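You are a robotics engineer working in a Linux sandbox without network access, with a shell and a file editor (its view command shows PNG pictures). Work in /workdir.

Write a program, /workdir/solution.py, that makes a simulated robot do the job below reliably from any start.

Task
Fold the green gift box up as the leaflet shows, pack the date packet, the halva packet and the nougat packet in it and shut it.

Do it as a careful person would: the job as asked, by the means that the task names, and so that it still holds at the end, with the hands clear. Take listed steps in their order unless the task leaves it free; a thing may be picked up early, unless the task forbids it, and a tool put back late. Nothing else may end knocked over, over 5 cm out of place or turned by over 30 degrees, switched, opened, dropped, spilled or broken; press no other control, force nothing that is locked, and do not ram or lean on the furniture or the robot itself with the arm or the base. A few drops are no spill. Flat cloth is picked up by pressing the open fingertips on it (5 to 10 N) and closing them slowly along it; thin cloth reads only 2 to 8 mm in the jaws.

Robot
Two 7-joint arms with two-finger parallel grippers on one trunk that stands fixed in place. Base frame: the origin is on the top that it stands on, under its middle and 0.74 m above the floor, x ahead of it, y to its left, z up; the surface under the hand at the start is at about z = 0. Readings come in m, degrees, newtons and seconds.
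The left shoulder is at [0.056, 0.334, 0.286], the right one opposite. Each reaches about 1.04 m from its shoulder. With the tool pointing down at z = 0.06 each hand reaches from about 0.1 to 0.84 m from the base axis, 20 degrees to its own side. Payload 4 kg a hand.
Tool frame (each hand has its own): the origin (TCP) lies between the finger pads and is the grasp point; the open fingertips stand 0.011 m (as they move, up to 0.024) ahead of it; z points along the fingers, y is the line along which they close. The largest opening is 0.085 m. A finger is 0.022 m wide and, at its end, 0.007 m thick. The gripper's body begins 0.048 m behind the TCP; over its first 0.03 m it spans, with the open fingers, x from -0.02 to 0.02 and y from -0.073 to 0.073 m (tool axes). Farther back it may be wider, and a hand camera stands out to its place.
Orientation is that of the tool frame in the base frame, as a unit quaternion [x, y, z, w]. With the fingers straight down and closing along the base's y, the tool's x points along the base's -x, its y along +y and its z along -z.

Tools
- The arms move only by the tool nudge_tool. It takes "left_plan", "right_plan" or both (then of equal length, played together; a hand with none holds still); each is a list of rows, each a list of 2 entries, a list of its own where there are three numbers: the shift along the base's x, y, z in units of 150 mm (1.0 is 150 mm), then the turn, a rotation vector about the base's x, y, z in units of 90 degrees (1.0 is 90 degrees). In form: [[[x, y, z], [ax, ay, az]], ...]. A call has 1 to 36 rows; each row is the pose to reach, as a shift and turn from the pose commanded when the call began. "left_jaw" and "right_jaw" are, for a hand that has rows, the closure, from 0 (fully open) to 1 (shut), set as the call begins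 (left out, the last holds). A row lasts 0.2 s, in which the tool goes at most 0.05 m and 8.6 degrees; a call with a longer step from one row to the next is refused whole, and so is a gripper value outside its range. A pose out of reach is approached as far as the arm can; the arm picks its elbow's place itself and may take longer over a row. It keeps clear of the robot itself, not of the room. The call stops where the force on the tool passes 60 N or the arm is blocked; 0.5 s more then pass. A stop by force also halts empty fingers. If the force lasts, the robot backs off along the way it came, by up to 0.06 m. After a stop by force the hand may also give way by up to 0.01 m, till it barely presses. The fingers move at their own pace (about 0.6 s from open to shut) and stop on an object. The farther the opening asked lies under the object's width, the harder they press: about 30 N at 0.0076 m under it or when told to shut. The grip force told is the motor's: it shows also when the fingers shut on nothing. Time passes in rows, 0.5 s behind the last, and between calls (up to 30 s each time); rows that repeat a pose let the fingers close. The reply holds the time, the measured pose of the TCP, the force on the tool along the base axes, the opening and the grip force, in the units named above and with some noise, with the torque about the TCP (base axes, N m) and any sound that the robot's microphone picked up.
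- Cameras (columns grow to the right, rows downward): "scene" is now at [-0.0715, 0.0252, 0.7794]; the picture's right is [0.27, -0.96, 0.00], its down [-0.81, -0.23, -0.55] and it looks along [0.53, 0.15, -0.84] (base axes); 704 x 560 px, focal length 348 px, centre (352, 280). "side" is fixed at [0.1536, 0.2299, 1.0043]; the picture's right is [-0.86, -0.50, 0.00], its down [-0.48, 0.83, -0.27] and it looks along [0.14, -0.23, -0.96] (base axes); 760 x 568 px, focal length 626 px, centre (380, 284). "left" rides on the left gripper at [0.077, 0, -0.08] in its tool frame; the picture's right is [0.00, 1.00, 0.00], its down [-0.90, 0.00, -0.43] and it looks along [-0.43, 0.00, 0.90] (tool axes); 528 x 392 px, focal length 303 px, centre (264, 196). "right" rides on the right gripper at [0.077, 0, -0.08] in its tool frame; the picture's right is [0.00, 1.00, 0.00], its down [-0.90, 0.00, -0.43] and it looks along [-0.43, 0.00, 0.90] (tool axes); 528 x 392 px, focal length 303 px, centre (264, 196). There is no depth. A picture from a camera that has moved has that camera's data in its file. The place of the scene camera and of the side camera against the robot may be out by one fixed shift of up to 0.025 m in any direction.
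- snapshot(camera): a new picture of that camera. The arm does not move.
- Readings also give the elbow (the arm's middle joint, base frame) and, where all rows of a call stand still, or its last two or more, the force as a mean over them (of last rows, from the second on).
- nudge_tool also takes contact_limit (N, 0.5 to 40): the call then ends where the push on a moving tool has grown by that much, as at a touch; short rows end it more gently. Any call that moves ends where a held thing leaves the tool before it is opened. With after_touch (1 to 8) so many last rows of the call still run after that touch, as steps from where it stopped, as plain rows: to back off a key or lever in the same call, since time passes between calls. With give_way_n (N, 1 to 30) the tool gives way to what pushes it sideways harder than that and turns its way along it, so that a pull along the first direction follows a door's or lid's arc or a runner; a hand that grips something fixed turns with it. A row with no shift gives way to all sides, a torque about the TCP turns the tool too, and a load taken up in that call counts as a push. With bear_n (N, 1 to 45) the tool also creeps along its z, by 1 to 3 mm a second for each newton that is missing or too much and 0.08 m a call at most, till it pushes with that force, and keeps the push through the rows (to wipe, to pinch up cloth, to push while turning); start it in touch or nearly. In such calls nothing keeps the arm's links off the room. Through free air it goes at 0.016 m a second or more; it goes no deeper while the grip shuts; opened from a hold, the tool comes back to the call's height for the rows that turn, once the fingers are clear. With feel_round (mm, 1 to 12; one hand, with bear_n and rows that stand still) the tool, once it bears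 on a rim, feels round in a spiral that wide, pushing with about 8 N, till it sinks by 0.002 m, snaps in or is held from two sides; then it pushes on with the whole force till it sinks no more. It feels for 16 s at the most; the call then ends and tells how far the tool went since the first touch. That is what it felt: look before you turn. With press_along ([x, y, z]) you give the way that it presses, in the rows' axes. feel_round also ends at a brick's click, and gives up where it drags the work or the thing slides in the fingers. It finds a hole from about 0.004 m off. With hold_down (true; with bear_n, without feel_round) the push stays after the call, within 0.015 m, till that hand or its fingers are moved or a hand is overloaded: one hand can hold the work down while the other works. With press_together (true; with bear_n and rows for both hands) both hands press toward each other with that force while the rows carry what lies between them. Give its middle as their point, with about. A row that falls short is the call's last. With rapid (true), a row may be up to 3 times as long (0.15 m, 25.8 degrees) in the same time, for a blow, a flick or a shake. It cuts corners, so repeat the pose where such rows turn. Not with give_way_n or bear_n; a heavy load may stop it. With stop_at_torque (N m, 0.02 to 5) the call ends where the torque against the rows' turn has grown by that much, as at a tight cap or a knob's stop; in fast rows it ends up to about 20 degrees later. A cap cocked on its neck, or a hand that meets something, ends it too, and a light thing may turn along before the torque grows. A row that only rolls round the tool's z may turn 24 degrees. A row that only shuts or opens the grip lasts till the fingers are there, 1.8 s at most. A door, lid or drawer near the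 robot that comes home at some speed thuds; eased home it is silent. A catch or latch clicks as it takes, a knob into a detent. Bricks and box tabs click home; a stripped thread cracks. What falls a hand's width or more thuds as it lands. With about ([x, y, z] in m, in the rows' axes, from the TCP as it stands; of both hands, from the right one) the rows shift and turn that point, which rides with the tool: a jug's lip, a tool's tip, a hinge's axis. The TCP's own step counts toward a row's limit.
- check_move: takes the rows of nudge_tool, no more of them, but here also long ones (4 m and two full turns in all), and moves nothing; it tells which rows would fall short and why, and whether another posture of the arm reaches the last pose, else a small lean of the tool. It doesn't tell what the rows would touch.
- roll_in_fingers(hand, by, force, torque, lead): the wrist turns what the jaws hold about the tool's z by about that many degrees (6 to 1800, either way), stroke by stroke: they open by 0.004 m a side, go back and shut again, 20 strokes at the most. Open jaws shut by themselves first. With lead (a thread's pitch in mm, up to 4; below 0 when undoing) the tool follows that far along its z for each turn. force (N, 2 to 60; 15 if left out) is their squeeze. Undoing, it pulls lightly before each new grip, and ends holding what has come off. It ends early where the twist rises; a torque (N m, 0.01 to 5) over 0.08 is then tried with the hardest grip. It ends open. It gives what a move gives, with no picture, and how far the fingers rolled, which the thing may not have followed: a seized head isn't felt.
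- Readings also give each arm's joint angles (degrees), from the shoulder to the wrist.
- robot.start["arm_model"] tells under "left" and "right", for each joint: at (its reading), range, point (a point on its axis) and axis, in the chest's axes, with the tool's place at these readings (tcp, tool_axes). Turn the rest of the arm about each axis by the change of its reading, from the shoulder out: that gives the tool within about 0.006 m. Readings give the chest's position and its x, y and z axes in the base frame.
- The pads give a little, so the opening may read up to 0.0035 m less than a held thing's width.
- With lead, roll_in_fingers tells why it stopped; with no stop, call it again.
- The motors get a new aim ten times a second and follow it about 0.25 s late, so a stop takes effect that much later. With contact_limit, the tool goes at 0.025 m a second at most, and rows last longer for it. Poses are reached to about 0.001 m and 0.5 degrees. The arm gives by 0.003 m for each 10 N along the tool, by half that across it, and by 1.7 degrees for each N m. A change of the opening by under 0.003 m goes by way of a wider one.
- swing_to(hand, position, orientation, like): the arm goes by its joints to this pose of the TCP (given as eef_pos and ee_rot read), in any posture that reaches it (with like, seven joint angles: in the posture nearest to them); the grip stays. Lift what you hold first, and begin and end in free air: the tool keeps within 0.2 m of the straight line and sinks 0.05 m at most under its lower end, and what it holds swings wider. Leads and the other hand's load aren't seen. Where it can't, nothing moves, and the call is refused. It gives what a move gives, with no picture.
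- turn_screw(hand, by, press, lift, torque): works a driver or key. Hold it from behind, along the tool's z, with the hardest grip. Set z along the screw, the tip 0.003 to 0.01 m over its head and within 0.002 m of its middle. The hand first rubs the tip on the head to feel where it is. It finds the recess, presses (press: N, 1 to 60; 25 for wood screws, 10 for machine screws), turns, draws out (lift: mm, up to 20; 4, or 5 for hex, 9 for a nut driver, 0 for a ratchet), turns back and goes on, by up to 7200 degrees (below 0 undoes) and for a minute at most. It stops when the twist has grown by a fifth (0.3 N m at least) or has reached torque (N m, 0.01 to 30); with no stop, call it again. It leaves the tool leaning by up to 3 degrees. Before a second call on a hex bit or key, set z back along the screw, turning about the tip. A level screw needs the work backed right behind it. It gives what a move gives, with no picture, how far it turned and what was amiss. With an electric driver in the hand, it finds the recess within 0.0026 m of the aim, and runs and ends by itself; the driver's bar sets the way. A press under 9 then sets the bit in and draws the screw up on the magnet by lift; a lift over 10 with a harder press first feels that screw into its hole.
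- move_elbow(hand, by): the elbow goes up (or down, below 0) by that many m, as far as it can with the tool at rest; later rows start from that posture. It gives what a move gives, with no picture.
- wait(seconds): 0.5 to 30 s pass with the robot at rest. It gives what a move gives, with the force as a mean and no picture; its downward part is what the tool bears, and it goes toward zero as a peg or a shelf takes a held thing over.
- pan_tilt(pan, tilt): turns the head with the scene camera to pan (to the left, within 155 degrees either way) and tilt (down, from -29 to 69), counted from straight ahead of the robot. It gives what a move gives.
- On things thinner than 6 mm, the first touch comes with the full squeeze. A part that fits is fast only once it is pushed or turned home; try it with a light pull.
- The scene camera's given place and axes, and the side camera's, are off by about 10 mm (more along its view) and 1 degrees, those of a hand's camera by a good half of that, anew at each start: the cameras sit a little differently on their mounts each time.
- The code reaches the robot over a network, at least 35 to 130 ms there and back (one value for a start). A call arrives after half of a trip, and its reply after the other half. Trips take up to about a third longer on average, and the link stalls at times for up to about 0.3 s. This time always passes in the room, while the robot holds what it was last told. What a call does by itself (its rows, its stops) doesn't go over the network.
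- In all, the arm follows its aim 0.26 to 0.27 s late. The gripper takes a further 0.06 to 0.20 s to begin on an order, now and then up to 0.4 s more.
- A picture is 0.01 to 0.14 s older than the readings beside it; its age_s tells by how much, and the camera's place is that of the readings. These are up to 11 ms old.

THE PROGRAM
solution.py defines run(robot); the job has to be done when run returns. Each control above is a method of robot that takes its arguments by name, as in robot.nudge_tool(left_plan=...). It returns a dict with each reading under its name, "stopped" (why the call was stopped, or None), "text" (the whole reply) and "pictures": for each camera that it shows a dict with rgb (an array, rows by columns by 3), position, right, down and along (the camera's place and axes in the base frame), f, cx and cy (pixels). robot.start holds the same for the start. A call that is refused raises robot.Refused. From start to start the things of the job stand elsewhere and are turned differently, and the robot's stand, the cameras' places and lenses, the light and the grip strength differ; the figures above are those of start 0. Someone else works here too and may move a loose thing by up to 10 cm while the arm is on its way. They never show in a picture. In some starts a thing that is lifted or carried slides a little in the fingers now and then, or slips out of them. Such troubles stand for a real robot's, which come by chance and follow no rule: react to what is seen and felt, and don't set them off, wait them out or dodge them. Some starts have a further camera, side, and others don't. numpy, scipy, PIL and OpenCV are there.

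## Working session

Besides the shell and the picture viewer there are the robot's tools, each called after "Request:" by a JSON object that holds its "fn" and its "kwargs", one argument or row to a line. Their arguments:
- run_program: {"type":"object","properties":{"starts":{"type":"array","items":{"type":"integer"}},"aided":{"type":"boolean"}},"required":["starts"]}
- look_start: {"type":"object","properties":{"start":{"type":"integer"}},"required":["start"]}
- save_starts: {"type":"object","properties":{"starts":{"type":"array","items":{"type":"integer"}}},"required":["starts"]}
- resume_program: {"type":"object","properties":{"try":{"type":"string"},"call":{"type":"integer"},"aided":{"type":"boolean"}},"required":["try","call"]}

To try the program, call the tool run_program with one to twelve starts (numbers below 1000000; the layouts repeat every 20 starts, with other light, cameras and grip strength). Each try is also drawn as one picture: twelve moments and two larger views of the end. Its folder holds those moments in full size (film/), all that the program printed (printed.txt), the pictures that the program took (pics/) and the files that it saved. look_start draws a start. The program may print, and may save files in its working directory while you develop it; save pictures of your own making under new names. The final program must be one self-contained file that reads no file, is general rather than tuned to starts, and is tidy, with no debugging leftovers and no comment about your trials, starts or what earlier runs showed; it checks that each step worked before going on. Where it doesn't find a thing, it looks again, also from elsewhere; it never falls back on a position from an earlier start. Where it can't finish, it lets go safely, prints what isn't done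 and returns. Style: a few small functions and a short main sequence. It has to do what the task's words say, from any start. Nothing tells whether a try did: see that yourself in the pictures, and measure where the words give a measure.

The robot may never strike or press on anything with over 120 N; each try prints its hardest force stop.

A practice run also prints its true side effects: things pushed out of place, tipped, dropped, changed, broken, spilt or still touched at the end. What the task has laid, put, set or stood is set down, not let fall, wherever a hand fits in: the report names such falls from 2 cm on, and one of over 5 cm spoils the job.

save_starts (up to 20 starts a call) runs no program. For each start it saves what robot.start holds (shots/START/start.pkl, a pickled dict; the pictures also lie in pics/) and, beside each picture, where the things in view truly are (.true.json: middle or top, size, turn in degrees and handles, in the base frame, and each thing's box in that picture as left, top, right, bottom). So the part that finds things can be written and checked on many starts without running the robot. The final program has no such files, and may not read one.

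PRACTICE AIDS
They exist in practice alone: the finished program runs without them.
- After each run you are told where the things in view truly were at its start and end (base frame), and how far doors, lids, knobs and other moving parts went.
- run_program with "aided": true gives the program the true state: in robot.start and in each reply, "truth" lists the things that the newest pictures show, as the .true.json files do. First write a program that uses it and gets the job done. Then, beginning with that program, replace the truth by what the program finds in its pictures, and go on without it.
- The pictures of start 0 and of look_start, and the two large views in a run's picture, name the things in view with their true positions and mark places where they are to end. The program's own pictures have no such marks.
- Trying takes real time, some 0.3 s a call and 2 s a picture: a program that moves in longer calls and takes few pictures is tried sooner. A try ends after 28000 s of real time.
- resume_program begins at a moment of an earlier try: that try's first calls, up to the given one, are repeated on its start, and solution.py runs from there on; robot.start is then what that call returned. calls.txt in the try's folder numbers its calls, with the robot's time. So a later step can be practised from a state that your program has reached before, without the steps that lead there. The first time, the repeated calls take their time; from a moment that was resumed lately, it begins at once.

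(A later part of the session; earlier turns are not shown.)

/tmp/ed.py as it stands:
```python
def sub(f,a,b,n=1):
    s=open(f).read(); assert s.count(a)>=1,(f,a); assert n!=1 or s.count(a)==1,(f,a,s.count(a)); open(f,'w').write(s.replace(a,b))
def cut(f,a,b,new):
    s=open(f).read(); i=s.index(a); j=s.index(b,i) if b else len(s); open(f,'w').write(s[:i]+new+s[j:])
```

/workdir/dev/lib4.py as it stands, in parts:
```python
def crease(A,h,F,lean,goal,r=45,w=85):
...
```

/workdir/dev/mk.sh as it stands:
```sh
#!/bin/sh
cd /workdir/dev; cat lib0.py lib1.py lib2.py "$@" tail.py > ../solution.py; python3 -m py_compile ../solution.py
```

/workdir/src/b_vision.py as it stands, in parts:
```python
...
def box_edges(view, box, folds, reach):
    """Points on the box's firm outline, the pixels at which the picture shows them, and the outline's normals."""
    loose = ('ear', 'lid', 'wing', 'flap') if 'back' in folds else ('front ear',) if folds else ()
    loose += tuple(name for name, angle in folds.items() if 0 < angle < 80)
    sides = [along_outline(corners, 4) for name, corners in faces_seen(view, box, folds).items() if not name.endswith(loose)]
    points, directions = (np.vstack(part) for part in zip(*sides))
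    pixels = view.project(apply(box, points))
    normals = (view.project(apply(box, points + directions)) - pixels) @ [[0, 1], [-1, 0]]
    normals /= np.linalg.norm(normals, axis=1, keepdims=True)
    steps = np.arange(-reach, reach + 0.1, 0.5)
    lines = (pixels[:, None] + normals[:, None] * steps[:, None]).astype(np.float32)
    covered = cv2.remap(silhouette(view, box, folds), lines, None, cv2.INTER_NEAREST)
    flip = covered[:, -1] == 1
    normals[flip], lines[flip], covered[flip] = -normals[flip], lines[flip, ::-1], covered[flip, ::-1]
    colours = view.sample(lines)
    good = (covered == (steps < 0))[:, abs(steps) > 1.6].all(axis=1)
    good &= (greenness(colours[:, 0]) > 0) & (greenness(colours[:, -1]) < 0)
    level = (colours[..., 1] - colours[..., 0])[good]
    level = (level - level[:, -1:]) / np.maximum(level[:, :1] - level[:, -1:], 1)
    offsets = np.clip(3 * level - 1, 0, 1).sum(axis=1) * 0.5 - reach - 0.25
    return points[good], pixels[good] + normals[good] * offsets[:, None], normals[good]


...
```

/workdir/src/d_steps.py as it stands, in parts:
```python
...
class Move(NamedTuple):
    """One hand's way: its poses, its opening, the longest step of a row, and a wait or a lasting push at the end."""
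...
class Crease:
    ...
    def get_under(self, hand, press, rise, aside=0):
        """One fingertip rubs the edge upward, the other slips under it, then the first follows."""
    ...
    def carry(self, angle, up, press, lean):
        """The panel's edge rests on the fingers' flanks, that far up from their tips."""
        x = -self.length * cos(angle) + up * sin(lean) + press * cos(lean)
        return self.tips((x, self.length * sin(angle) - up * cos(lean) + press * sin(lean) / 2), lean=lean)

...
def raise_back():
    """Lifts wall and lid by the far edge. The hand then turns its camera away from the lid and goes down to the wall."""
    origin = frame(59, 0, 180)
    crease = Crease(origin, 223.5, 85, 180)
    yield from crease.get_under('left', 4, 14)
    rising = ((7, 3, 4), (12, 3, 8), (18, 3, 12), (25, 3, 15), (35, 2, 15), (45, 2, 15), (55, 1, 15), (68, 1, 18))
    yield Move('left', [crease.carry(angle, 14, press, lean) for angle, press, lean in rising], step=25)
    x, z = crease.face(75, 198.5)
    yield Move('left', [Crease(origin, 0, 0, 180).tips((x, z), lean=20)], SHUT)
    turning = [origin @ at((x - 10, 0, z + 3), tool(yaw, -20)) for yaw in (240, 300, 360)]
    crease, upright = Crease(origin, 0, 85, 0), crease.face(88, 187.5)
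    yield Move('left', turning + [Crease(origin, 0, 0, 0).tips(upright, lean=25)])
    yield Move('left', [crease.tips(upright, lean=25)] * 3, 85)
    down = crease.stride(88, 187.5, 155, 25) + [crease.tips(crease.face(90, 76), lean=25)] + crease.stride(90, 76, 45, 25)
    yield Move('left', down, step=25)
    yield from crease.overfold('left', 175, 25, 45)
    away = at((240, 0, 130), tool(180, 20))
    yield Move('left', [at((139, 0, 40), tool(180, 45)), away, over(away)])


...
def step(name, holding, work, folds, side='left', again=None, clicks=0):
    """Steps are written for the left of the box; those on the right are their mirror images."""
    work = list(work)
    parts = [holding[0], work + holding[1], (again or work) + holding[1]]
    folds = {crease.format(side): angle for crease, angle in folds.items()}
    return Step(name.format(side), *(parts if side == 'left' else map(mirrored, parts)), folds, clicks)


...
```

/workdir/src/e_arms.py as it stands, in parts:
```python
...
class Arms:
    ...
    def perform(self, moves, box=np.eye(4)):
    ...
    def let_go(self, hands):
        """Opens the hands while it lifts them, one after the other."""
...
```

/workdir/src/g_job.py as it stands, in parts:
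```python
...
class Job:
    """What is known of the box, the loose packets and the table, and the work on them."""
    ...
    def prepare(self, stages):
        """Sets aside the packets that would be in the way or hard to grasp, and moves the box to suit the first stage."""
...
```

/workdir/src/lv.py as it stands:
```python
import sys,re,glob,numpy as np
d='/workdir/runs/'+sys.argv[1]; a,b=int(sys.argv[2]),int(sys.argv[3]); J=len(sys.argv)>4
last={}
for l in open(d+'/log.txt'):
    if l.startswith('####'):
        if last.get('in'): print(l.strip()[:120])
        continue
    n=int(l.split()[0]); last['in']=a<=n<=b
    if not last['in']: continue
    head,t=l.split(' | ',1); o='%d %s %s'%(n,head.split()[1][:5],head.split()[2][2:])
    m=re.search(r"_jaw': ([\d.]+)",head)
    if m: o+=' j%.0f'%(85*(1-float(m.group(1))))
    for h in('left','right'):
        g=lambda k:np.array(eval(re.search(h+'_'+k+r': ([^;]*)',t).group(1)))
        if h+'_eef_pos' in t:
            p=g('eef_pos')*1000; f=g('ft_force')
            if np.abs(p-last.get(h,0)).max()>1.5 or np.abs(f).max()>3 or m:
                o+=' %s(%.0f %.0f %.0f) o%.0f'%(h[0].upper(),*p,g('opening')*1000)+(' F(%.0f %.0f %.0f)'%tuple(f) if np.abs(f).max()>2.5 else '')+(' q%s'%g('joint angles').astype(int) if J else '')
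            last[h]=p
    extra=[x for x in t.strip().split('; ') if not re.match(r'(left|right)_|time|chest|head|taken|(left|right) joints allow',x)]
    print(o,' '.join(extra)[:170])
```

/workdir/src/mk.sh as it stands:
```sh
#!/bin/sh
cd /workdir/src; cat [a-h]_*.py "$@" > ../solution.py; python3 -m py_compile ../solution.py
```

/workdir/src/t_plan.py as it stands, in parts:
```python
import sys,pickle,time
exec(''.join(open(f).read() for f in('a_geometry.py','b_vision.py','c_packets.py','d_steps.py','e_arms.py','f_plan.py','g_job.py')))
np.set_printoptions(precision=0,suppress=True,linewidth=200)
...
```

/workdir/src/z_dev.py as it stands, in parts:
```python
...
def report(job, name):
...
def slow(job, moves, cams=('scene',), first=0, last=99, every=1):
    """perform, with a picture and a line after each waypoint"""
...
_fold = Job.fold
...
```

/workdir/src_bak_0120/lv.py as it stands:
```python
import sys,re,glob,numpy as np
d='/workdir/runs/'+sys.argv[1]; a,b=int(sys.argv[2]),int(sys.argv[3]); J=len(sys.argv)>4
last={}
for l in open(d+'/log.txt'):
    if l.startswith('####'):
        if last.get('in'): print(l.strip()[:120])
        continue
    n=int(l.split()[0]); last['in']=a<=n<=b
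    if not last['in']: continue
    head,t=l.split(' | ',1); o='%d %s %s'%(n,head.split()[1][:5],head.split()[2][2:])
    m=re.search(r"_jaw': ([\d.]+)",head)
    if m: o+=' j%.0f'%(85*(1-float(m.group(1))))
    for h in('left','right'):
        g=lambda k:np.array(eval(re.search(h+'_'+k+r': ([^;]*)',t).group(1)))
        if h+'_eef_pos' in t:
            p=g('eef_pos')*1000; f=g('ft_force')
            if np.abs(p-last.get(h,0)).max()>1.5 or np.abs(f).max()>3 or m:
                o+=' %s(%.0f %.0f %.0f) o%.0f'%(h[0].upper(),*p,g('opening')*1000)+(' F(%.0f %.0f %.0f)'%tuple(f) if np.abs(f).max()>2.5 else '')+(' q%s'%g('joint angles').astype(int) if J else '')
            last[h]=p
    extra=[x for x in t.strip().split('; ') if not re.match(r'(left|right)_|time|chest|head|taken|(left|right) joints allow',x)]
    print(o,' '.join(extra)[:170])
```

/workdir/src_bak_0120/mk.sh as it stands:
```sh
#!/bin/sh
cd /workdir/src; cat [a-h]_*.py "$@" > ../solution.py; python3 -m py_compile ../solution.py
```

View /workdir/v/sh.png

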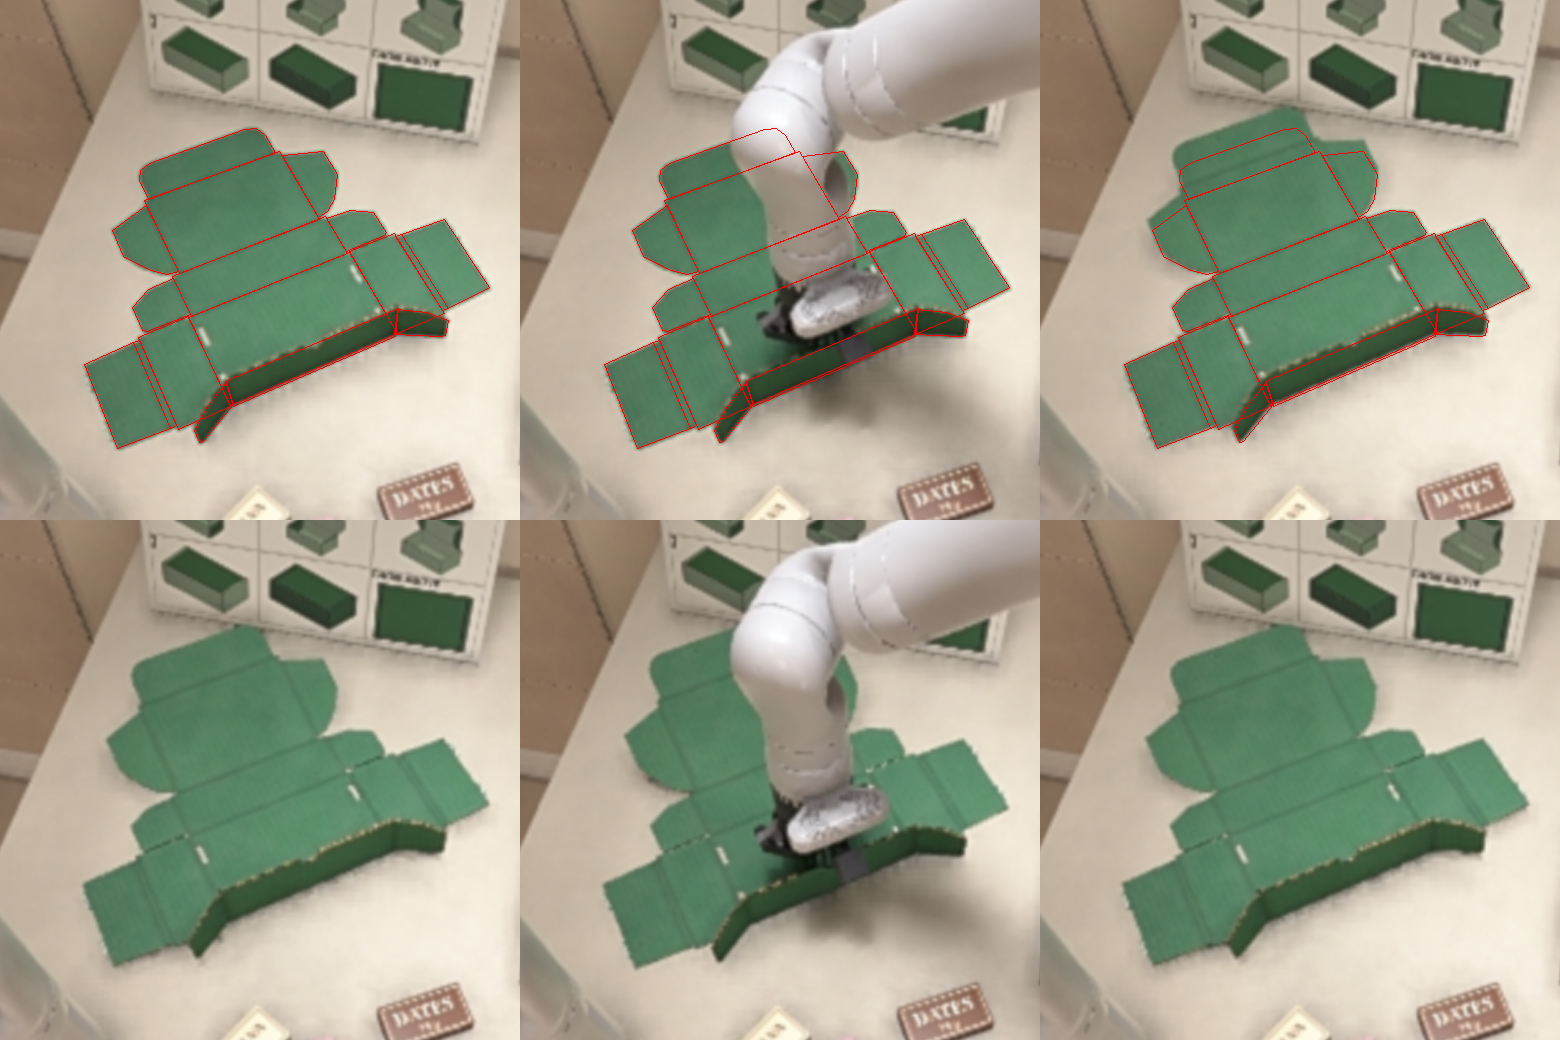

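```bash
cd /workdir/runs; f(){ for n in $(seq $2 $3); do grep -E "^$n " $1/log.txt | sed -E 's/.*left_ft_force: ([^;]*);.*left_wrist_torque: ([^;]*);.*left_opening: ([^;]*);.*left_joint angles: ([^;]*);.*/'$n' F\1 T\2 o\3 q\4/'; done; }; f 065_start73 132 140; echo; f 065_start73 159 165; echo; f 065_start60 65 74
```

```text
132 F[0.3, -0.8, 0.0] T[0.0, -0.03, -0.02] o0.0853 q[-17.0, 51.0, -23.2, 90.2, 25.8, 44.1, 131.0]
133 F[3.4, 3.8, 0.5] T[0.02, -0.09, 0.06] o0.0853 q[-15.4, 50.6, -21.0, 92.6, 24.8, 41.0, 125.0]
134 F[0.0, -0.6, 0.4] T[0.0, 0.0, -0.01] o0.0853 q[-21.4, 33.7, -35.2, 90.4, 5.3, 73.2, 129.7]
135 F[0.4, 0.0, -0.4] T[0.01, -0.01, 0.01] o0.005 q[-21.7, 32.4, -36.3, 91.4, 3.4, 74.6, 129.2]
136 F[-0.2, -0.6, 0.2] T[-0.04, 0.01, -0.02] o0.005 q[4.0, 27.0, 3.9, 91.7, -14.2, 77.8, -17.7]
137 F[-0.9, -0.6, 1.2] T[0.01, -0.1, 0.06] o0.005 q[7.0, 26.8, 5.7, 96.5, -18.1, 77.4, -31.5]
138 F[0.5, -0.2, 0.2] T[0.04, 0.02, -0.02] o0.0852 q[7.2, 27.5, 5.5, 98.3, -18.6, 75.3, -31.1]
139 F[0.1, -0.6, 0.5] T[0.05, 0.05, -0.02] o0.0852 q[-0.1, 38.8, 1.4, 112.5, -30.4, 47.9, -16.4]
140 F[-0.3, -0.7, 0.9] T[-0.04, 0.0, 0.03] o0.0852 q[6.7, 41.7, 4.3, 106.5, -23.4, 54.1, -22.9]

159 F[0.0, 0.6, 1.2] T[-0.07, -0.08, 0.05] o0.085 q[-14.8, 50.6, -20.5, 92.4, 24.3, 41.3, 124.8]
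160 F[1.0, -0.3, -0.1] T[-0.02, -0.06, -0.02] o0.085 q[-21.2, 33.6, -34.4, 90.5, 5.2, 73.1, 129.8]
161 F[1.1, 0.0, 0.1] T[-0.02, -0.02, -0.02] o0.005 q[-21.4, 32.4, -35.4, 91.5, 3.3, 74.6, 129.3]
162 F[0.3, 0.6, -1.1] T[-0.01, 0.06, 0.0] o0.005 q[4.4, 27.1, 4.6, 91.7, -14.4, 77.8, -17.8]
163 F[0.0, 0.0, 0.4] T[0.0, -0.02, 0.0] o0.005 q[7.2, 26.9, 6.5, 96.8, -18.5, 77.3, -31.5]
164 F[0.1, -1.1, 0.3] T[-0.01, -0.03, 0.01] o0.0853 q[7.5, 27.5, 6.2, 98.5, -18.9, 75.1, -31.2]
165 F[0.1, 0.4, 0.5] T[0.02, 0.03, -0.03] o0.0853 q[-0.1, 39.2, 2.1, 112.7, -31.1, 47.8, -15.6]

65 F[1.3, 0.8, -0.3] T[0.0, 0.04, 0.0] o0.0853 q[6.3, 59.6, -34.0, 74.7, 35.2, 56.1, 139.0]
66 F[4.4, 1.2, 0.4] T[0.05, 0.01, -0.22] o0.0853 q[6.8, 58.7, -32.1, 78.0, 34.4, 53.0, 132.8]
67 F[1.3, -0.7, -0.8] T[-0.01, -0.04, -0.04] o0.0853 q[2.2, 42.9, -43.7, 78.3, 16.5, 83.0, 135.2]
68 F[0.0, -0.2, 0.9] T[0.03, -0.07, -0.03] o0.0001 q[1.6, 41.7, -44.6, 79.6, 14.5, 84.3, 134.7]
69 F[1.4, 0.6, 0.1] T[0.04, 0.02, -0.05] o0.0039 q[2.8, 40.8, -42.1, 79.5, 13.0, 84.2, 126.6]
70 F[-0.1, 0.5, 0.5] T[-0.02, -0.02, 0.0] o0.0039 q[26.1, 33.5, 0.0, 80.4, -8.4, 84.2, -16.5]
71 F[0.8, 0.1, 0.6] T[-0.04, -0.02, 0.0] o0.0009 q[27.4, 32.6, 0.6, 86.2, -11.0, 83.7, -23.2]
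72 F[0.2, -0.1, -0.8] T[0.0, 0.0, 0.07] o0.085 q[27.7, 33.1, 0.5, 88.1, -11.1, 81.5, -23.2]
73 F[2.5, -1.3, 1.7] T[0.05, -0.03, -0.08] o0.0853 q[21.1, 43.7, -1.7, 100.7, -19.2, 56.7, -13.4]
74 F[3.3, 0.1, 0.9] T[0.03, 0.03, -0.03] o0.0849 q[27.8, 45.4, 0.6, 96.9, -13.3, 60.7, -18.1]
```

```bash
cd /workdir/src; cat > x4.py <<'EOF'
LAST = 'raise the back wall'
def fold(job, step, later):
    if step.name != LAST: return _fold(job, step, later)
    job.prepare(later); report(job, 'ready'); job.arms.perform(step.hold, job.box)
    slow(job, step.work, ('scene', 'left'), 6, 26); job.arms.let_go(['left', 'right'])
Job.fold = fold
EOF
./mk.sh z_dev.py x4.py
```

```text
(no output)
```

Request:
{"fn": "run_program", "kwargs": {
  "starts": [73],
  "aided": true
}}

```text
start 73: the program ran to its end; ended at 331 s after 185 calls; force stops 0; side effects: none; picture: runs/069_start73/film.png
truly, at the start (base frame, m): green gift box middle [0.352, 0.124, 0.002], turned -57.0 degrees; date packet middle [0.519, 0.42, 0.011], turned 10.0 degrees; green gift box inside top [0.355, 0.126, 0.003], turned -57.0 degrees; halva packet middle [0.555, 0.023, 0.01], turned 14.0 degrees; nougat packet middle [0.09, 0.062, 0.01], turned 14.0 degrees; green gift box right front ear middle [0.345, -0.024, 0.002], turned to -0.0 degrees (shut 90.0, open 0.0); green gift box right outer wall middle [0.421, 0.017, 0.002], turned to 0.0 degrees (shut 90.0, open 0.0); green gift box right wall top middle [0.439, -0.01, 0.002], turned to 0.0 degrees (shut 90.0, open 0.0); wooden handle bar middle [0.335, -0.1, 0.007], turned 0.0 degrees; green gift box right inner wall middle [0.456, -0.037, 0.002], turned to 0.0 degrees (shut 90.0, open 0.0); tea glass middle [0.42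, -0.18, 0.038], turned 0.0 degrees; brass thumb nut middle [0.495, -0.105, 0.007], turned 0.0 degrees; green gift box front wall middle [0.278, 0.077, 0.002], turned to 0.0 degrees (shut 90.0, open 0.0); green gift box right back ear middle [0.49, 0.07, 0.002], turned to 0.0 degrees (shut 90.0, open 0.0); tea glass middle [0.5, -0.185, 0.038], turned 0.0 degrees; green gift box left lid wing middle [0.44, 0.311, 0.002], turned to 0.0 degrees (shut 90.0, open 0.0)
truly, at the end (base frame, m): green gift box middle [0.322, 0.207, 0.002], turned -61.0 degrees; date packet middle [0.169, 0.001, 0.011], turned -60.0 degrees; green gift box inside top [0.326, 0.209, 0.003], turned -61.0 degrees; halva packet middle [0.555, 0.023, 0.01], turned 14.0 degrees; nougat packet middle [0.09, 0.077, 0.01], turned 31.0 degrees; green gift box tuck flap middle [0.511, 0.312, 0.124], turned to 1.4 degrees (shut 90.0, open 0.0); green gift box lid middle [0.454, 0.28, 0.072], turned to 0.0 degrees (shut 90.0, open 0.0); green gift box front wall middle [0.271, 0.179, 0.03], turned to 91.1 degrees (shut 90.0, open 0.0); green gift box right lid wing middle [0.507, 0.186, 0.073], turned to 0.0 degrees (shut 90.0, open 0.0); green gift box left lid wing middle [0.402, 0.375, 0.073], turned to 0.0 degrees (shut 90.0, open 0.0); green gift box back wall middle [0.394, 0.247, 0.019], turned to 37.8 degrees (shut 90.0, open 0.0); green gift box left front ear middle [0.203, 0.276, 0.029], turned to -28.7 degrees (shut 90.0, open 0.0); green gift box right front ear middle [0.317, 0.07, 0.029], turned to -28.7 degrees (shut 90.0, open 0.0); green gift box right back ear middle [0.452, 0.141, 0.019], turned to 0.1 degrees (shut 90.0, open 0.0); green gift box left back ear middle [0.334, 0.352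, 0.019], turned to 0.2 degrees (shut 90.0, open 0.0); green gift box left outer wall middle [0.261, 0.319, 0.002], turned to 0.1 degrees (shut 90.0, open 0.0)
truly, parts that move: green gift box right front ear turns from 90 (shut) to 0 (open) degrees: -0 at the start, -54.6 to -0 on the way, -28.7 at the end; green gift box right outer wall turns from 90 (shut) to 0 (open) degrees: 0 at the start, 0 to 0 on the way, 0 at the end; green gift box right wall top turns from 90 (shut) to 0 (open) degrees: 0 at the start, 0 to 0 on the way, -0 at the end; green gift box right inner wall turns from 90 (shut) to 0 (open) degrees: 0 at the start, 0 to 0 on the way, -0 at the end; green gift box front wall turns from 90 (shut) to 0 (open) degrees: 0 at the start, 0 to 153.7 on the way, 91.1 at the end; green gift box right back ear turns from 90 (shut) to 0 (open) degrees: 0 at the start, 0 to 0.1 on the way, 0.1 at the end; green gift box left lid wing turns from 90 (shut) to 0 (open) degrees: 0 at the start, 0 to 0 on the way, 0 at the end; green gift box left back ear turns from 90 (shut) to 0 (open) degrees: 0 at the start, 0 to 0.2 on the way, 0.2 at the end
  27 search nougat (92 63 16)
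  39 grip date left 0.90 (0.1 0.5 0.0)
  38 aside date (170 0 -60) 1.1
  58 grip nougat right 0.85 (1.1 0.3 1.0)
  57 aside nougat (90 80 -150) 0.0
7 c120 tip (292 -0 8) F (5 1 0) e (-1.8 1.0 0.1) 
8 c123 tip (295 1 7) F (4 1 1) e (-1.8 1.0 0.1) 
9 c126 tip (295 2 1) F (4 4 -0) e (-1.8 1.0 0.1) 
10 c129 tip (292 1 0) F (3 4 0) e (-1.8 1.0 0.1) 
11 c132 tip (290 1 13) F (2 2 0) e (-1.8 1.0 0.1) bw=4 l=4
12 c135 tip (285 1 33) F (4 1 0) e (-1.8 1.0 0.1) bw=7 l=7
13 c138 tip (277 1 54) F (3 2 -1) e (-1.8 1.0 0.1) bw=10 l=10 tf=3
14 c141 tip (266 1 80) F (2 1 -1) e (-1.8 1.0 0.1) bw=15 l=13
15 c144 tip (247 0 113) F (2 0 0) e (-1.8 1.0 0.1) bw=24
16 c147 tip (221 1 143) F (0 0 -1) e (-1.8 1.0 0.1) bw=34
17 c150 tip (193 -0 168) F (0 1 -1) e (-1.8 1.0 0.1) bw=44
18 c153 tip (148 0 191) F (0 0 -1) e (-1.8 1.0 0.1) bw=58
19 c156 tip (123 -0 189) F (1 0 0) e (-1.8 1.0 0.1) bw=68 l=9
20 c160 tip (121 -0 195) F (0 1 -0) e (-1.8 1.0 0.1) bw=70
21 c163 tip (121 -1 196) F (0 0 -0) e (-1.8 1.0 0.1) 
22 c166 tip (121 -1 196) F (0 1 -0) e (-1.8 1.0 0.1) 
23 c169 tip (76 -1 184) F (1 1 0) e (-1.8 1.0 0.1) bw=82
24 c172 tip (76 -1 184) F (0 0 0) e (-1.8 1.0 0.1) 
25 c175 tip (76 -1 184) F (1 -1 -1) e (-1.8 1.0 0.1) 
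26 c178 tip (76 -1 184) F (1 0 -0) e (-1.8 1.0 0.1) 
27 c181 tip (81 -2 185) F (1 1 1) e (-1.8 1.0 0.1) 
The box is folded, packed and shut.
```

```bash
cd /workdir/src; python3 lv.py 065_start73 184 194 | cut -c1-100; python3 - <<'EOF'
import cv2,numpy as np,glob
a=cv2.imread('/workdir/runs/065_start73/film/10_517s.png'); print(a.shape)
h,w=a.shape[:2]
cv2.imwrite('/workdir/v/sh.png',cv2.resize(a[int(h*.1):int(h*.65),int(w*.15):int(w*.6)],None,fx=2.5,fy=2.5,interpolation=cv2.INTER_CUBIC))
EOF
ls ../runs/065_start73/pics | sed -n '1,400p' | awk -F_ '$1>=160 && $1<=186' | grep png | tr '\n' ' '; grep -E 'leaflet' -o ../runs/065_start73/log.txt | head -1; grep -h -A8 '"box leaflet"' ../shots/13/pics/*scene.true.json | tr -d ' \n' | cut -c1-300
```

```text
184 nudge 496.4 j85 L(585 362 18) o85 R(322 160 27) o1 F(-4 -8 29) 
185 nudge 500.2 L(572 354 11) o85 R(322 160 27) o1 F(-4 -8 29) 
186 nudge 503.6 L(464 270 202) o85 R(322 160 27) o1 F(-4 -8 29) 
187 nudge 504.9 j4 L(448 257 211) o4 R(322 160 26) o1 F(-3 -8 30) 
188 nudge 509.9 L(447 256 219) o4 R(322 161 26) o1 F(-2 -7 30) 
189 nudge 511.1 L(412 229 206) o4 R(322 161 26) o1 F(-3 -6 29) 
190 nudge 512.3 j85 L(409 226 193) o85 R(322 161 26) o1 F(-4 -7 28) 
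191 nudge 517.3 L(406 228 57) o85 R(323 161 26) o1 F(-3 -7 29) 
192 nudge 518.3 L(403 224 52) o85 R(323 161 26) o1 F(-3 -7 29) 
193 nudge 520.5 L(372 197 17) o86 F(8 7 9) R(322 161 26) o1 F(-5 -9 28) 
194 wait 531.1 L(372 197 17) o86 F(7 7 10) R(322 161 26) o1 F(-5 -8 28) 
(400, 640, 3)
162_scene.png 184_scene.png 185_scene.png 
```

View /workdir/v/sh.png

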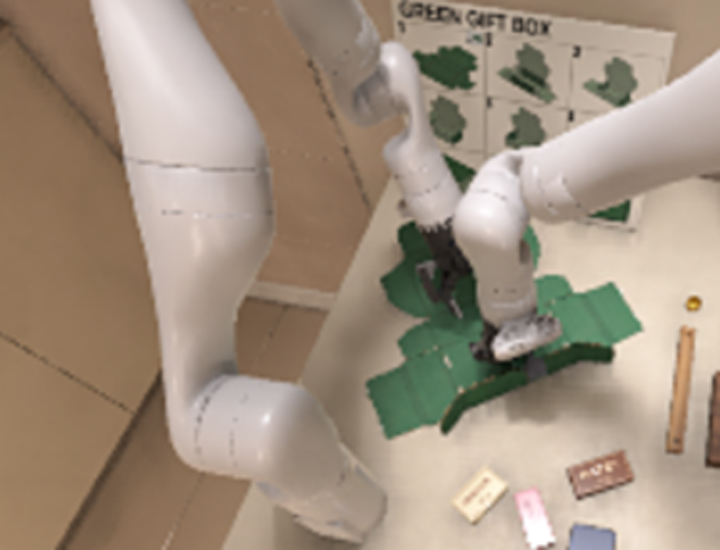

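```bash
cd /workdir/src; cat > /tmp/e1.py <<'EOF'
exec(open('/tmp/ed.py').read())
sub('d_steps.py','''crease.get_under('left', 4, 14)
    rising = ((7, 3, 4), (12, 3, 8), (18, 3, 12), (25, 3, 15), (35, 2, 15), (45, 2, 15), (55, 1, 15), (68, 1, 18))
    yield Move('left', [crease.carry(angle, 14, press, lean) for angle, press, lean in rising], step=25)''',
'''crease.get_under('left', 5, 14)
    rising = ((7, 14, 5, 5), (12, 14, 5, 10), (18, 14, 5, 15), (25, 15, 5, 17), (35, 17, 4, 18), (45, 20, 3, 18), (55, 22, 2, 18), (68, 22, 1, 18))
    yield Move('left', [crease.carry(*stage) for stage in rising], step=20)''')
sub('b_vision.py','if 0 < angle < 80)','if angle < 80)')
EOF
python3 /tmp/e1.py; cd ../runs; grep -hE '^#### .*(look at the table|front wall:)' 05[3]*/log.txt 06[359]*/log.txt | sed -E 's/#### [0-9]+ t[0-9]+ //; s/\) +[a-z(].*/)/' | cut -c1-70 | paste - - | head -30;  grep -hE '^#### .*(look at the table|front wall:)' 05[3]*/log.txt 06[359]*/log.txt | grep -oE 'e\([-0-9. ]+\)' | tr '\n' ' '; python3 -c "
import json,glob
print(json.load(open(glob.glob('/workdir/shots/13/pics/*scene.true.json')[0]))[:1] if isinstance(json.load(open(glob.glob('/workdir/shots/13/pics/*scene.true.json')[0])),list) else 0)" | cut -c1-300
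```

```text
look at the table: (324 88 -15)	raise the front wall: (293 94 -0)
look at the table: (289 88 -1)	raise the front wall: (294 87 -1)
look at the table: (250 214 -20)	raise the front wall: (252 170 16)
look at the table: (298 140 -9)	raise the front wall: (289 126 -2)
look at the table: (289 87 -1)	raise the front wall: (292 86 -1)
look at the table: (302 120 -17)	look at the table: (326 359 -27)
raise the front wall: (299 254 34)	look at the table: (298 140 -9)
raise the front wall: (287 128 -2)	look at the table: (297 107 -3)
raise the front wall: (291 102 -0)	look at the table: (301 66 26)
raise the front wall: (304 65 18)	look at the table: (303 119 -17)
raise the front wall: (276 115 -0)	look at the table: (290 194 19)
raise the front wall: (304 213 29)	look at the table: (354 125 33)
raise the front wall: (340 173 38)	look at the table: (325 75 -11)
raise the front wall: (289 95 -0)	look at the table: (353 125 33)
raise the front wall: (325 208 29)	
e(-0.7 -0.7 0.1) e(-0.6 -0.7 0.2) e(-0.6 -1.9 0.1) e(-0.5 -1.9 0.1) e(0.1 -0.3 -0.4) e(-0.1 -0.8 -0.1) e(-0.8 0.8 -0.3) e(-0.3 0.5 -0.3) e(-0.9 -0.6 0.1) e(-1.0 -0.9 0.2) e(0.1 0.3 -0.1) e(-0.3 -1.5 0.6) e(-1.2 -0.6 0.1) e(-0.7 0.7 -0.4) e(-1.3 0.9 -0.1) e(-0.8 0.4 -0.1) e(-1.3 0.4 0.1) e(0.2 -1.1 -0.1) e(0.0 -0.8 0.7) e(-1.2 1.2 -0.1) e(-1.5 1.2 -0.7) e(0.4 -0.5 -0.7) e(-0.4 -0.2 -0.5) e(-1.6 0.4 -0.0) e(-2.6 0.6 0.3) e(0.1 0.7 0.0) e(-0.1 0.6 0.0) e(-1.6 0.2 0.1) e(-2.3 0.1 0.1) 0
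```

```bash
cd /workdir/src; ./mk.sh z_dev.py
```

```text
(no output)
```

Request:
{"fn": "run_program", "kwargs": {
  "starts": [71,75,88,93],
  "aided": true
}}

```text
start 71: the program ran to its end; ended at 1016 s after 445 calls; force stops 0; side effects: none; picture: runs/070_start71/film.png
truly, at the start (base frame, m): green gift box middle [0.312, 0.048, 0.002], turned -87.0 degrees; date packet middle [0.45, 0.331, 0.011], turned -91.0 degrees; green gift box inside top [0.316, 0.048, 0.003], turned -87.0 degrees; halva packet middle [0.443, -0.114, 0.01], turned 66.0 degrees; nougat packet middle [0.071, -0.116, 0.01], turned 41.0 degrees; green gift box left lid wing middle [0.481, 0.166, 0.002], turned to 0.0 degrees (shut 90.0, open 0.0); green gift box left back ear middle [0.392, 0.174, 0.002], turned to 0.0 degrees (shut 90.0, open 0.0); green gift box left inner wall middle [0.301, 0.24, 0.002], turned to 0.0 degrees (shut 90.0, open 0.0); green gift box left wall top middle [0.303, 0.208, 0.002], turned to 0.0 degrees (shut 90.0, open 0.0); green gift box left outer wall middle [0.305, 0.175, 0.002], turned to -0.0 degrees (shut 90.0, open 0.0); green gift box right back ear middle [0.405, -0.068, 0.002], turned to 0.0 degrees (shut 90.0, open 0.0); green gift box right outer wall middle [0.318, -0.079, 0.002], turned to -0.0 degrees (shut 90.0, open 0.0); green gift box right wall top middle [0.32, -0.112, 0.002], turned to 0.0 degrees (shut 90.0, open 0.0); green gift box right inner wall middle [0.322, -0.143, 0.002], turned to 0.0 degrees (shut 90.0, open 0.0); wooden handle bar middle [0.335, -0.2, 0.007], turned 0.0 degrees; box leaflet middle [0.711, 0.099, 0.143], turned -90.0 degrees
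truly, at the end (base frame, m): green gift box middle [0.323, 0.065, 0.002], turned -106.0 degrees; date packet middle [0.343, 0.122, 0.014], turned 165.0 degrees; green gift box inside top [0.326, 0.064, 0.003], turned -106.0 degrees; halva packet middle [0.314, 0.013, 0.013], turned -16.0 degrees; nougat packet middle [0.328, 0.065, 0.013], turned -16.0 degrees; tea glass middle [0.42, -0.28, 0.038], turned 0.0 degrees; wooden handle bar middle [0.335, -0.2, 0.007], turned 0.0 degrees; tea glass middle [0.422, -0.36, 0.038], turned 0.0 degrees; tea glass middle [0.5, -0.285, 0.038], turned 0.0 degrees; wooden tea carrier middle [0.29, -0.405, 0.065], turned -90.0 degrees; green gift box right wall top middle [0.297, -0.027, 0.06], turned to 91.0 degrees (shut 90.0, open 0.0); brass thumb nut middle [0.495, -0.205, 0.007], turned 0.0 degrees; tea glass middle [0.502, -0.365, 0.038], turned 0.0 degrees; tea glass middle [0.42, -0.44, 0.038], turned 0.0 degrees; green gift box right back ear middle [0.328, -0.035, 0.029], turned to 89.5 degrees (shut 90.0, open 0.0); green gift box right outer wall middle [0.296, -0.03, 0.031], turned to 89.5 degrees (shut 90.0, open 0.0)
truly, parts that move: green gift box left lid wing turns from 90 (shut) to 0 (open) degrees: 0 at the start, -0.1 to 156.7 on the way, 92.8 at the end; green gift box left back ear turns from 90 (shut) to 0 (open) degrees: 0 at the start, -52.2 to 156.6 on the way, 89.5 at the end; green gift box left inner wall turns from 90 (shut) to 0 (open) degrees: 0 at the start, 0 to 108 on the way, 88.9 at the end; green gift box left wall top turns from 90 (shut) to 0 (open) degrees: 0 at the start, 0 to 98.3 on the way, 90.4 at the end; green gift box left outer wall turns from 90 (shut) to 0 (open) degrees: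 -0 at the start, -0 to 90.4 on the way, 89.5 at the end; green gift box right back ear turns from 90 (shut) to 0 (open) degrees: 0 at the start, -52.2 to 159.1 on the way, 89.5 at the end; green gift box right outer wall turns from 90 (shut) to 0 (open) degrees: -0 at the start, -0 to 90.4 on the way, 89.5 at the end; green gift box right wall top turns from 90 (shut) to 0 (open) degrees: 0 at the start, 0 to 98.8 on the way, 91 at the end
  29 grip halva right 0.75 (1.5 -1.0 0.0)
  28 aside halva (90 180 -150) 0.9
250 t627 left side: (330 61 -10) e(-0.7 -0.7 0.7) liw=86 low=90 lwt=93 (76 819 1641 11594) c4 
323 t790 flap: (332 66 -12) e(-1.4 -1.7 0.8) tf=53 (143 587 625 9450) c4 
  325 grip date left 0.86 (1.0 1.0 0.0)
  351 grip halva right 0.75 (0.7 0.2 0.0)
  377 grip nougat left 0.90 (0.4 -0.3 0.0)
402 t922 pack the nougat packet: (332 66 -12) e(-0.7 -1.1 0.9)  (0) c4 d(6 61 180) h(3 -52 -1) n(5 1 -1)
445 t1016 shut the lid: (323 65 -15) e(0.3 0.0 -0.6) bw=91 l=91 tf=89 (67 601 1953 7093 9469 10944 8173 12794 17400) c4 
The box is folded, packed and shut.

start 75: the program ran to its end; ended at 942 s after 405 calls; force stops 0; side effects: none; picture: runs/070_start75/film.png
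truly, at the start (base frame, m): green gift box middle [0.278, 0.127, 0.002], turned -63.0 degrees; date packet middle [0.567, 0.296, 0.011], turned -81.0 degrees; green gift box inside top [0.281, 0.128, 0.003], turned -63.0 degrees; halva packet middle [0.463, -0.099, 0.01], turned -60.0 degrees; nougat packet middle [0.149, -0.113, 0.01], turned -170.0 degrees; green gift box right inner wall middle [0.364, -0.044, 0.002], turned to 0.0 degrees (shut 90.0, open 0.0); brass thumb nut middle [0.495, -0.205, 0.007], turned 0.0 degrees; green gift box right wall top middle [0.35, -0.016, 0.002], turned to 0.0 degrees (shut 90.0, open 0.0); tea glass middle [0.42, -0.28, 0.038], turned 0.0 degrees; wooden handle bar middle [0.335, -0.2, 0.007], turned 0.0 degrees; tea glass middle [0.5, -0.285, 0.038], turned 0.0 degrees; green gift box right outer wall middle [0.335, 0.013, 0.002], turned to -0.0 degrees (shut 90.0, open 0.0); green gift box right back ear middle [0.41, 0.058, 0.002], turned to 0.0 degrees (shut 90.0, open 0.0); box leaflet middle [0.701, 0.033, 0.143], turned -94.0 degrees; green gift box right lid wing middle [0.483, 0.109, 0.002], turned to 0.0 degrees (shut 90.0, open 0.0); green gift box right front ear middle [0.255, -0.021, 0.002], turned to -0.0 degrees (shut 90.0, open 0.0)
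truly, at the end (base frame, m): green gift box middle [0.344, 0.096, 0.002], turned -108.0 degrees; date packet middle [0.368, 0.149, 0.014], turned 163.0 degrees; green gift box inside top [0.348, 0.095, 0.003], turned -108.0 degrees; halva packet middle [0.333, 0.046, 0.013], turned 161.0 degrees; nougat packet middle [0.351, 0.097, 0.013], turned 162.0 degrees; tea glass middle [0.42, -0.28, 0.038], turned 0.0 degrees; wooden handle bar middle [0.335, -0.2, 0.007], turned 0.0 degrees; tea glass middle [0.422, -0.36, 0.038], turned 0.0 degrees; tea glass middle [0.5, -0.285, 0.038], turned 0.0 degrees; wooden tea carrier middle [0.29, -0.405, 0.065], turned -90.0 degrees; brass thumb nut middle [0.495, -0.205, 0.007], turned 0.0 degrees; tea glass middle [0.502, -0.365, 0.038], turned 0.0 degrees; tea glass middle [0.42, -0.44, 0.038], turned 0.0 degrees; green gift box right wall top middle [0.315, 0.006, 0.06], turned to 90.3 degrees (shut 90.0, open 0.0); green gift box right back ear middle [0.349, -0.005, 0.031], turned to 89.5 degrees (shut 90.0, open 0.0); green gift box right outer wall middle [0.314, 0.003, 0.031], turned to 89.5 degrees (shut 90.0, open 0.0)
truly, parts that move: green gift box right inner wall turns from 90 (shut) to 0 (open) degrees: 0 at the start, 0 to 96.6 on the way, 89 at the end; green gift box right wall top turns from 90 (shut) to 0 (open) degrees: 0 at the start, 0 to 99 on the way, 90.3 at the end; green gift box right outer wall turns from 90 (shut) to 0 (open) degrees: -0 at the start, -0 to 90.5 on the way, 89.5 at the end; green gift box right back ear turns from 90 (shut) to 0 (open) degrees: 0 at the start, -55.4 to 157 on the way, 89.5 at the end; green gift box right lid wing turns from 90 (shut) to 0 (open) degrees: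 0 at the start, 0 to 156.1 on the way, 92.5 at the end; green gift box right front ear turns from 90 (shut) to 0 (open) degrees: -0 at the start, -49.4 to 156.5 on the way, 89.5 at the end; green gift box left lid wing turns from 90 (shut) to 0 (open) degrees: 0 at the start, -0.2 to 157.7 on the way, 93.4 at the end; green gift box left back ear turns from 90 (shut) to 0 (open) degrees: 0 at the start, -55.4 to 157.1 on the way, 89.5 at the end
221 t574 left side: (348 99 -10) e(-0.7 -1.5 1.4) fw=90 liw=88 low=90 lwt=91 (18 778 1478 10511) c4 
293 t738 flap: (348 105 -13) e(-0.9 -2.4 1.1) tf=52 (260 573 626 8765) c4 
  295 grip date left 0.88 (0.5 -0.1 0.0)
  321 grip halva right 0.80 (0.4 -0.2 0.0)
  347 grip nougat left 0.87 (1.0 -0.2 0.0)
372 t876 pack the nougat packet: (349 105 -13) e(-1.0 -2.7 0.9)  (0) c4 d(7 58 -180) h(5 -51 178) n(6 2 179)
405 t942 shut the lid: (344 98 -18) e(1.1 -1.7 -0.0) l=97 tf=82 (272 897 2086 7250 9321 10713 7891 15032 17055) c4 
The box is folded, packed and shut.

start 88: the program ran to its end; ended at 932 s after 406 calls; force stops 0; side effects: none; picture: runs/070_start88/film.png
truly, at the start (base frame, m): green gift box middle [0.302, 0.12, 0.002], turned -107.0 degrees; date packet middle [0.56, 0.331, 0.011], turned 52.0 degrees; green gift box inside top [0.306, 0.119, 0.003], turned -107.0 degrees; halva packet middle [0.492, -0.132, 0.01], turned -163.0 degrees; nougat packet middle [0.304, -0.137, 0.01], turned 34.0 degrees; brass thumb nut middle [0.495, -0.205, 0.007], turned 0.0 degrees; green gift box right lid wing middle [0.438, -0.035, 0.002], turned to 0.0 degrees (shut 90.0, open 0.0); tea glass middle [0.42, -0.28, 0.038], turned 0.0 degrees; tea glass middle [0.5, -0.285, 0.038], turned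 0.0 degrees; wooden handle bar middle [0.335, -0.2, 0.007], turned 0.0 degrees; green gift box right back ear middle [0.349, -0.021, 0.002], turned to 0.0 degrees (shut 90.0, open 0.0); green gift box left back ear middle [0.42, 0.21, 0.002], turned to 0.0 degrees (shut 90.0, open 0.0); green gift box left lid wing middle [0.502, 0.172, 0.002], turned to 0.0 degrees (shut 90.0, open 0.0); green gift box lid middle [0.469, 0.068, 0.002], turned to -0.0 degrees (shut 90.0, open 0.0); green gift box left inner wall middle [0.358, 0.303, 0.002], turned to 0.0 degrees (shut 90.0, open 0.0); green gift box tuck flap middle [0.548, 0.044, 0.002], turned to -0.0 degrees (shut 90.0, open 0.0)
truly, at the end (base frame, m): green gift box middle [0.358, 0.057, 0.002], turned -100.0 degrees; date packet middle [0.375, 0.115, 0.014], turned -9.0 degrees; green gift box inside top [0.362, 0.057, 0.003], turned -100.0 degrees; halva packet middle [0.352, 0.003, 0.013], turned 169.0 degrees; nougat packet middle [0.363, 0.057, 0.013], turned -10.0 degrees; tea glass middle [0.42, -0.28, 0.038], turned 0.0 degrees; wooden handle bar middle [0.335, -0.2, 0.007], turned 0.0 degrees; tea glass middle [0.422, -0.36, 0.038], turned 0.0 degrees; tea glass middle [0.5, -0.285, 0.038], turned 0.0 degrees; wooden tea carrier middle [0.29, -0.405, 0.065], turned -90.0 degrees; green gift box right wall top middle [0.341, -0.036, 0.06], turned to 85.5 degrees (shut 90.0, open 0.0); brass thumb nut middle [0.495, -0.205, 0.007], turned 0.0 degrees; tea glass middle [0.502, -0.365, 0.038], turned 0.0 degrees; tea glass middle [0.42, -0.44, 0.038], turned 0.0 degrees; green gift box right outer wall middle [0.341, -0.04, 0.031], turned to 89.5 degrees (shut 90.0, open 0.0); green gift box right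 back ear middle [0.377, -0.042, 0.032], turned to 89.5 degrees (shut 90.0, open 0.0)
truly, parts that move: green gift box right lid wing turns from 90 (shut) to 0 (open) degrees: 0 at the start, -0.1 to 156.5 on the way, 92.8 at the end; green gift box right back ear turns from 90 (shut) to 0 (open) degrees: 0 at the start, -52.8 to 157.4 on the way, 89.5 at the end; green gift box left back ear turns from 90 (shut) to 0 (open) degrees: 0 at the start, -52.8 to 157.4 on the way, 89.5 at the end; green gift box left lid wing turns from 90 (shut) to 0 (open) degrees: 0 at the start, 0 to 155.3 on the way, 92 at the end; green gift box lid turns from 90 (shut) to 0 (open) degrees: -0 at the start, -73.7 to 97.2 on the way, 97.1 at the end; green gift box left inner wall turns from 90 (shut) to 0 (open) degrees: 0 at the start, 0 to 99.9 on the way, 92 at the end; green gift box tuck flap turns from 90 (shut) to 0 (open) degrees: -0 at the start, -0.4 to 112.5 on the way, 81.7 at the end; green gift box left wall top turns from 90 (shut) to 0 (open) degrees: 0 at the start, 0 to 98.9 on the way, 87.3 at the end
220 t573 left side: (377 100 -0) e(-1.8 2.0 0.5) fw=90 l=-39 liw=91 low=90 lwt=89 (127 998 1817 10645) c4 
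303 t753 flap: (359 57 -11) e(-1.0 0.4 0.8) tf=53 (478 567 611 9279) c4 
  305 grip date left 0.86 (0.8 0.6 1.0)
  331 grip halva right 0.80 (-1.0 0.3 0.0)
  357 grip nougat right 0.85 (-0.1 0.7 0.0)
383 t884 pack the nougat packet: (359 58 -11) e(-1.3 0.2 0.7)  (0) c4 d(7 59 1) h(3 -54 179) n(5 -0 0)
406 t932 shut the lid: (357 59 -10) e(0.9 -1.6 0.5) l=97 tf=82 (89 759 2037 7214 9491 11043 8107 16049 17560) c4 
The box is folded, packed and shut.

start 93: the program ran to its end; ended at 1075 s after 463 calls; force stops 1, the hardest at 60 N; side effects: none; picture: runs/070_start93/film.png
truly, at the start (base frame, m): green gift box middle [0.352, 0.124, 0.002], turned -57.0 degrees; date packet middle [0.519, 0.42, 0.011], turned 10.0 degrees; green gift box inside top [0.355, 0.126, 0.003], turned -57.0 degrees; halva packet middle [0.555, 0.023, 0.01], turned 14.0 degrees; nougat packet middle [0.09, 0.062, 0.01], turned 14.0 degrees; green gift box right front ear middle [0.345, -0.024, 0.002], turned to -0.0 degrees (shut 90.0, open 0.0); green gift box right outer wall middle [0.421, 0.017, 0.002], turned to 0.0 degrees (shut 90.0, open 0.0); green gift box right wall top middle [0.439, -0.01, 0.002], turned to 0.0 degrees (shut 90.0, open 0.0); wooden handle bar middle [0.335, -0.1, 0.007], turned 0.0 degrees; green gift box right inner wall middle [0.456, -0.037, 0.002], turned to 0.0 degrees (shut 90.0, open 0.0); green gift box left lid wing middle [0.44, 0.311, 0.002], turned to 0.0 degrees (shut 90.0, open 0.0); tea glass middle [0.42, -0.18, 0.038], turned 0.0 degrees; green gift box front wall middle [0.278, 0.077, 0.002], turned to 0.0 degrees (shut 90.0, open 0.0); green gift box right back ear middle [0.49, 0.07, 0.002], turned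 to 0.0 degrees (shut 90.0, open 0.0); brass thumb nut middle [0.495, -0.105, 0.007], turned 0.0 degrees; green gift box tuck flap middle [0.568, 0.264, 0.002], turned to -0.0 degrees (shut 90.0, open 0.0)
truly, at the end (base frame, m): green gift box middle [0.313, 0.12, 0.002], turned -101.0 degrees; date packet middle [0.331, 0.174, 0.014], turned -10.0 degrees; green gift box inside top [0.317, 0.119, 0.003], turned -101.0 degrees; halva packet middle [0.309, 0.065, 0.013], turned -12.0 degrees; nougat packet middle [0.318, 0.12, 0.013], turned 169.0 degrees; tea glass middle [0.422, -0.26, 0.038], turned 0.0 degrees; tea glass middle [0.42, -0.18, 0.038], turned 0.0 degrees; wooden tea carrier middle [0.29, -0.305, 0.065], turned -90.0 degrees; tea glass middle [0.42, -0.34, 0.038], turned 0.0 degrees; tea glass middle [0.502, -0.265, 0.038], turned 0.0 degrees; tea glass middle [0.5, -0.185, 0.038], turned 0.0 degrees; wooden handle bar middle [0.335, -0.1, 0.007], turned 0.0 degrees; tea glass middle [0.5, -0.345, 0.038], turned 0.0 degrees; brass thumb nut middle [0.495, -0.105, 0.007], turned 0.0 degrees; tea infuser middle [0.5, -0.427, 0.039], turned 0.0 degrees; green gift box right wall top middle [0.296, 0.026, 0.06], turned to 88.7 degrees (shut 90.0, open 0.0)
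truly, parts that move: green gift box right front ear turns from 90 (shut) to 0 (open) degrees: -0 at the start, -49.4 to 155.8 on the way, 89.5 at the end; green gift box right outer wall turns from 90 (shut) to 0 (open) degrees: 0 at the start, 0 to 90.4 on the way, 89.5 at the end; green gift box right wall top turns from 90 (shut) to 0 (open) degrees: 0 at the start, 0 to 98.1 on the way, 88.7 at the end; green gift box right inner wall turns from 90 (shut) to 0 (open) degrees: 0 at the start, 0 to 100.5 on the way, 90.6 at the end; green gift box left lid wing turns from 90 (shut) to 0 (open) degrees: 0 at the start, 0 to 155.6 on the way, 92.1 at the end; green gift box front wall turns from 90 (shut) to 0 (open) degrees: 0 at the start, 0 to 152.2 on the way, 90.1 at the end; green gift box right back ear turns from 90 (shut) to 0 (open) degrees: 0 at the start, -54.6 to 158.3 on the way, 89.5 at the end; green gift box tuck flap turns from 90 (shut) to 0 (open) degrees: -0 at the start, -0 to 113.4 on the way, 82.5 at the end
  27 search nougat (91 61 15)
  39 grip date left 0.89 (2.0 -0.3 0.0)
  38 aside date (170 0 -60) 1.1
  58 grip nougat right 0.84 (1.0 -0.3 -1.0)
  57 aside nougat (90 80 -150) 0.0
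stopped in row 9 (left hand): the force on the tool passed its limit at 60 N (the readings are from after the stop); the commanded pose is now the measured one; trying again
268 t689 left side: (406 205 -9) e(-1.3 -2.5 0.5) liw=91 low=90 lwt=88 (158 726 1253 9978) c4 
361 t895 flap: (314 121 -11) e(-1.2 -1.0 0.4) tf=53 (440 1058 1199 9434) c4 
  363 grip date right 0.67 (0.9 -0.5 0.0)
  388 grip halva right 0.84 (0.5 -0.1 0.0)
  414 grip nougat right 0.86 (-1.6 0.3 0.0)
439 t1027 pack the nougat packet: (315 121 -12) e(-1.3 -1.4 0.5)  (0) c4 d(7 56 1) h(5 -54 -2) n(4 2 180)
463 t1075 shut the lid: (312 120 -11) e(1.2 0.4 -0.5) l=96 tf=82 (174 768 2258 7437 9736 11034 7780 15132 17720) c4 
The box is folded, packed and shut.
```

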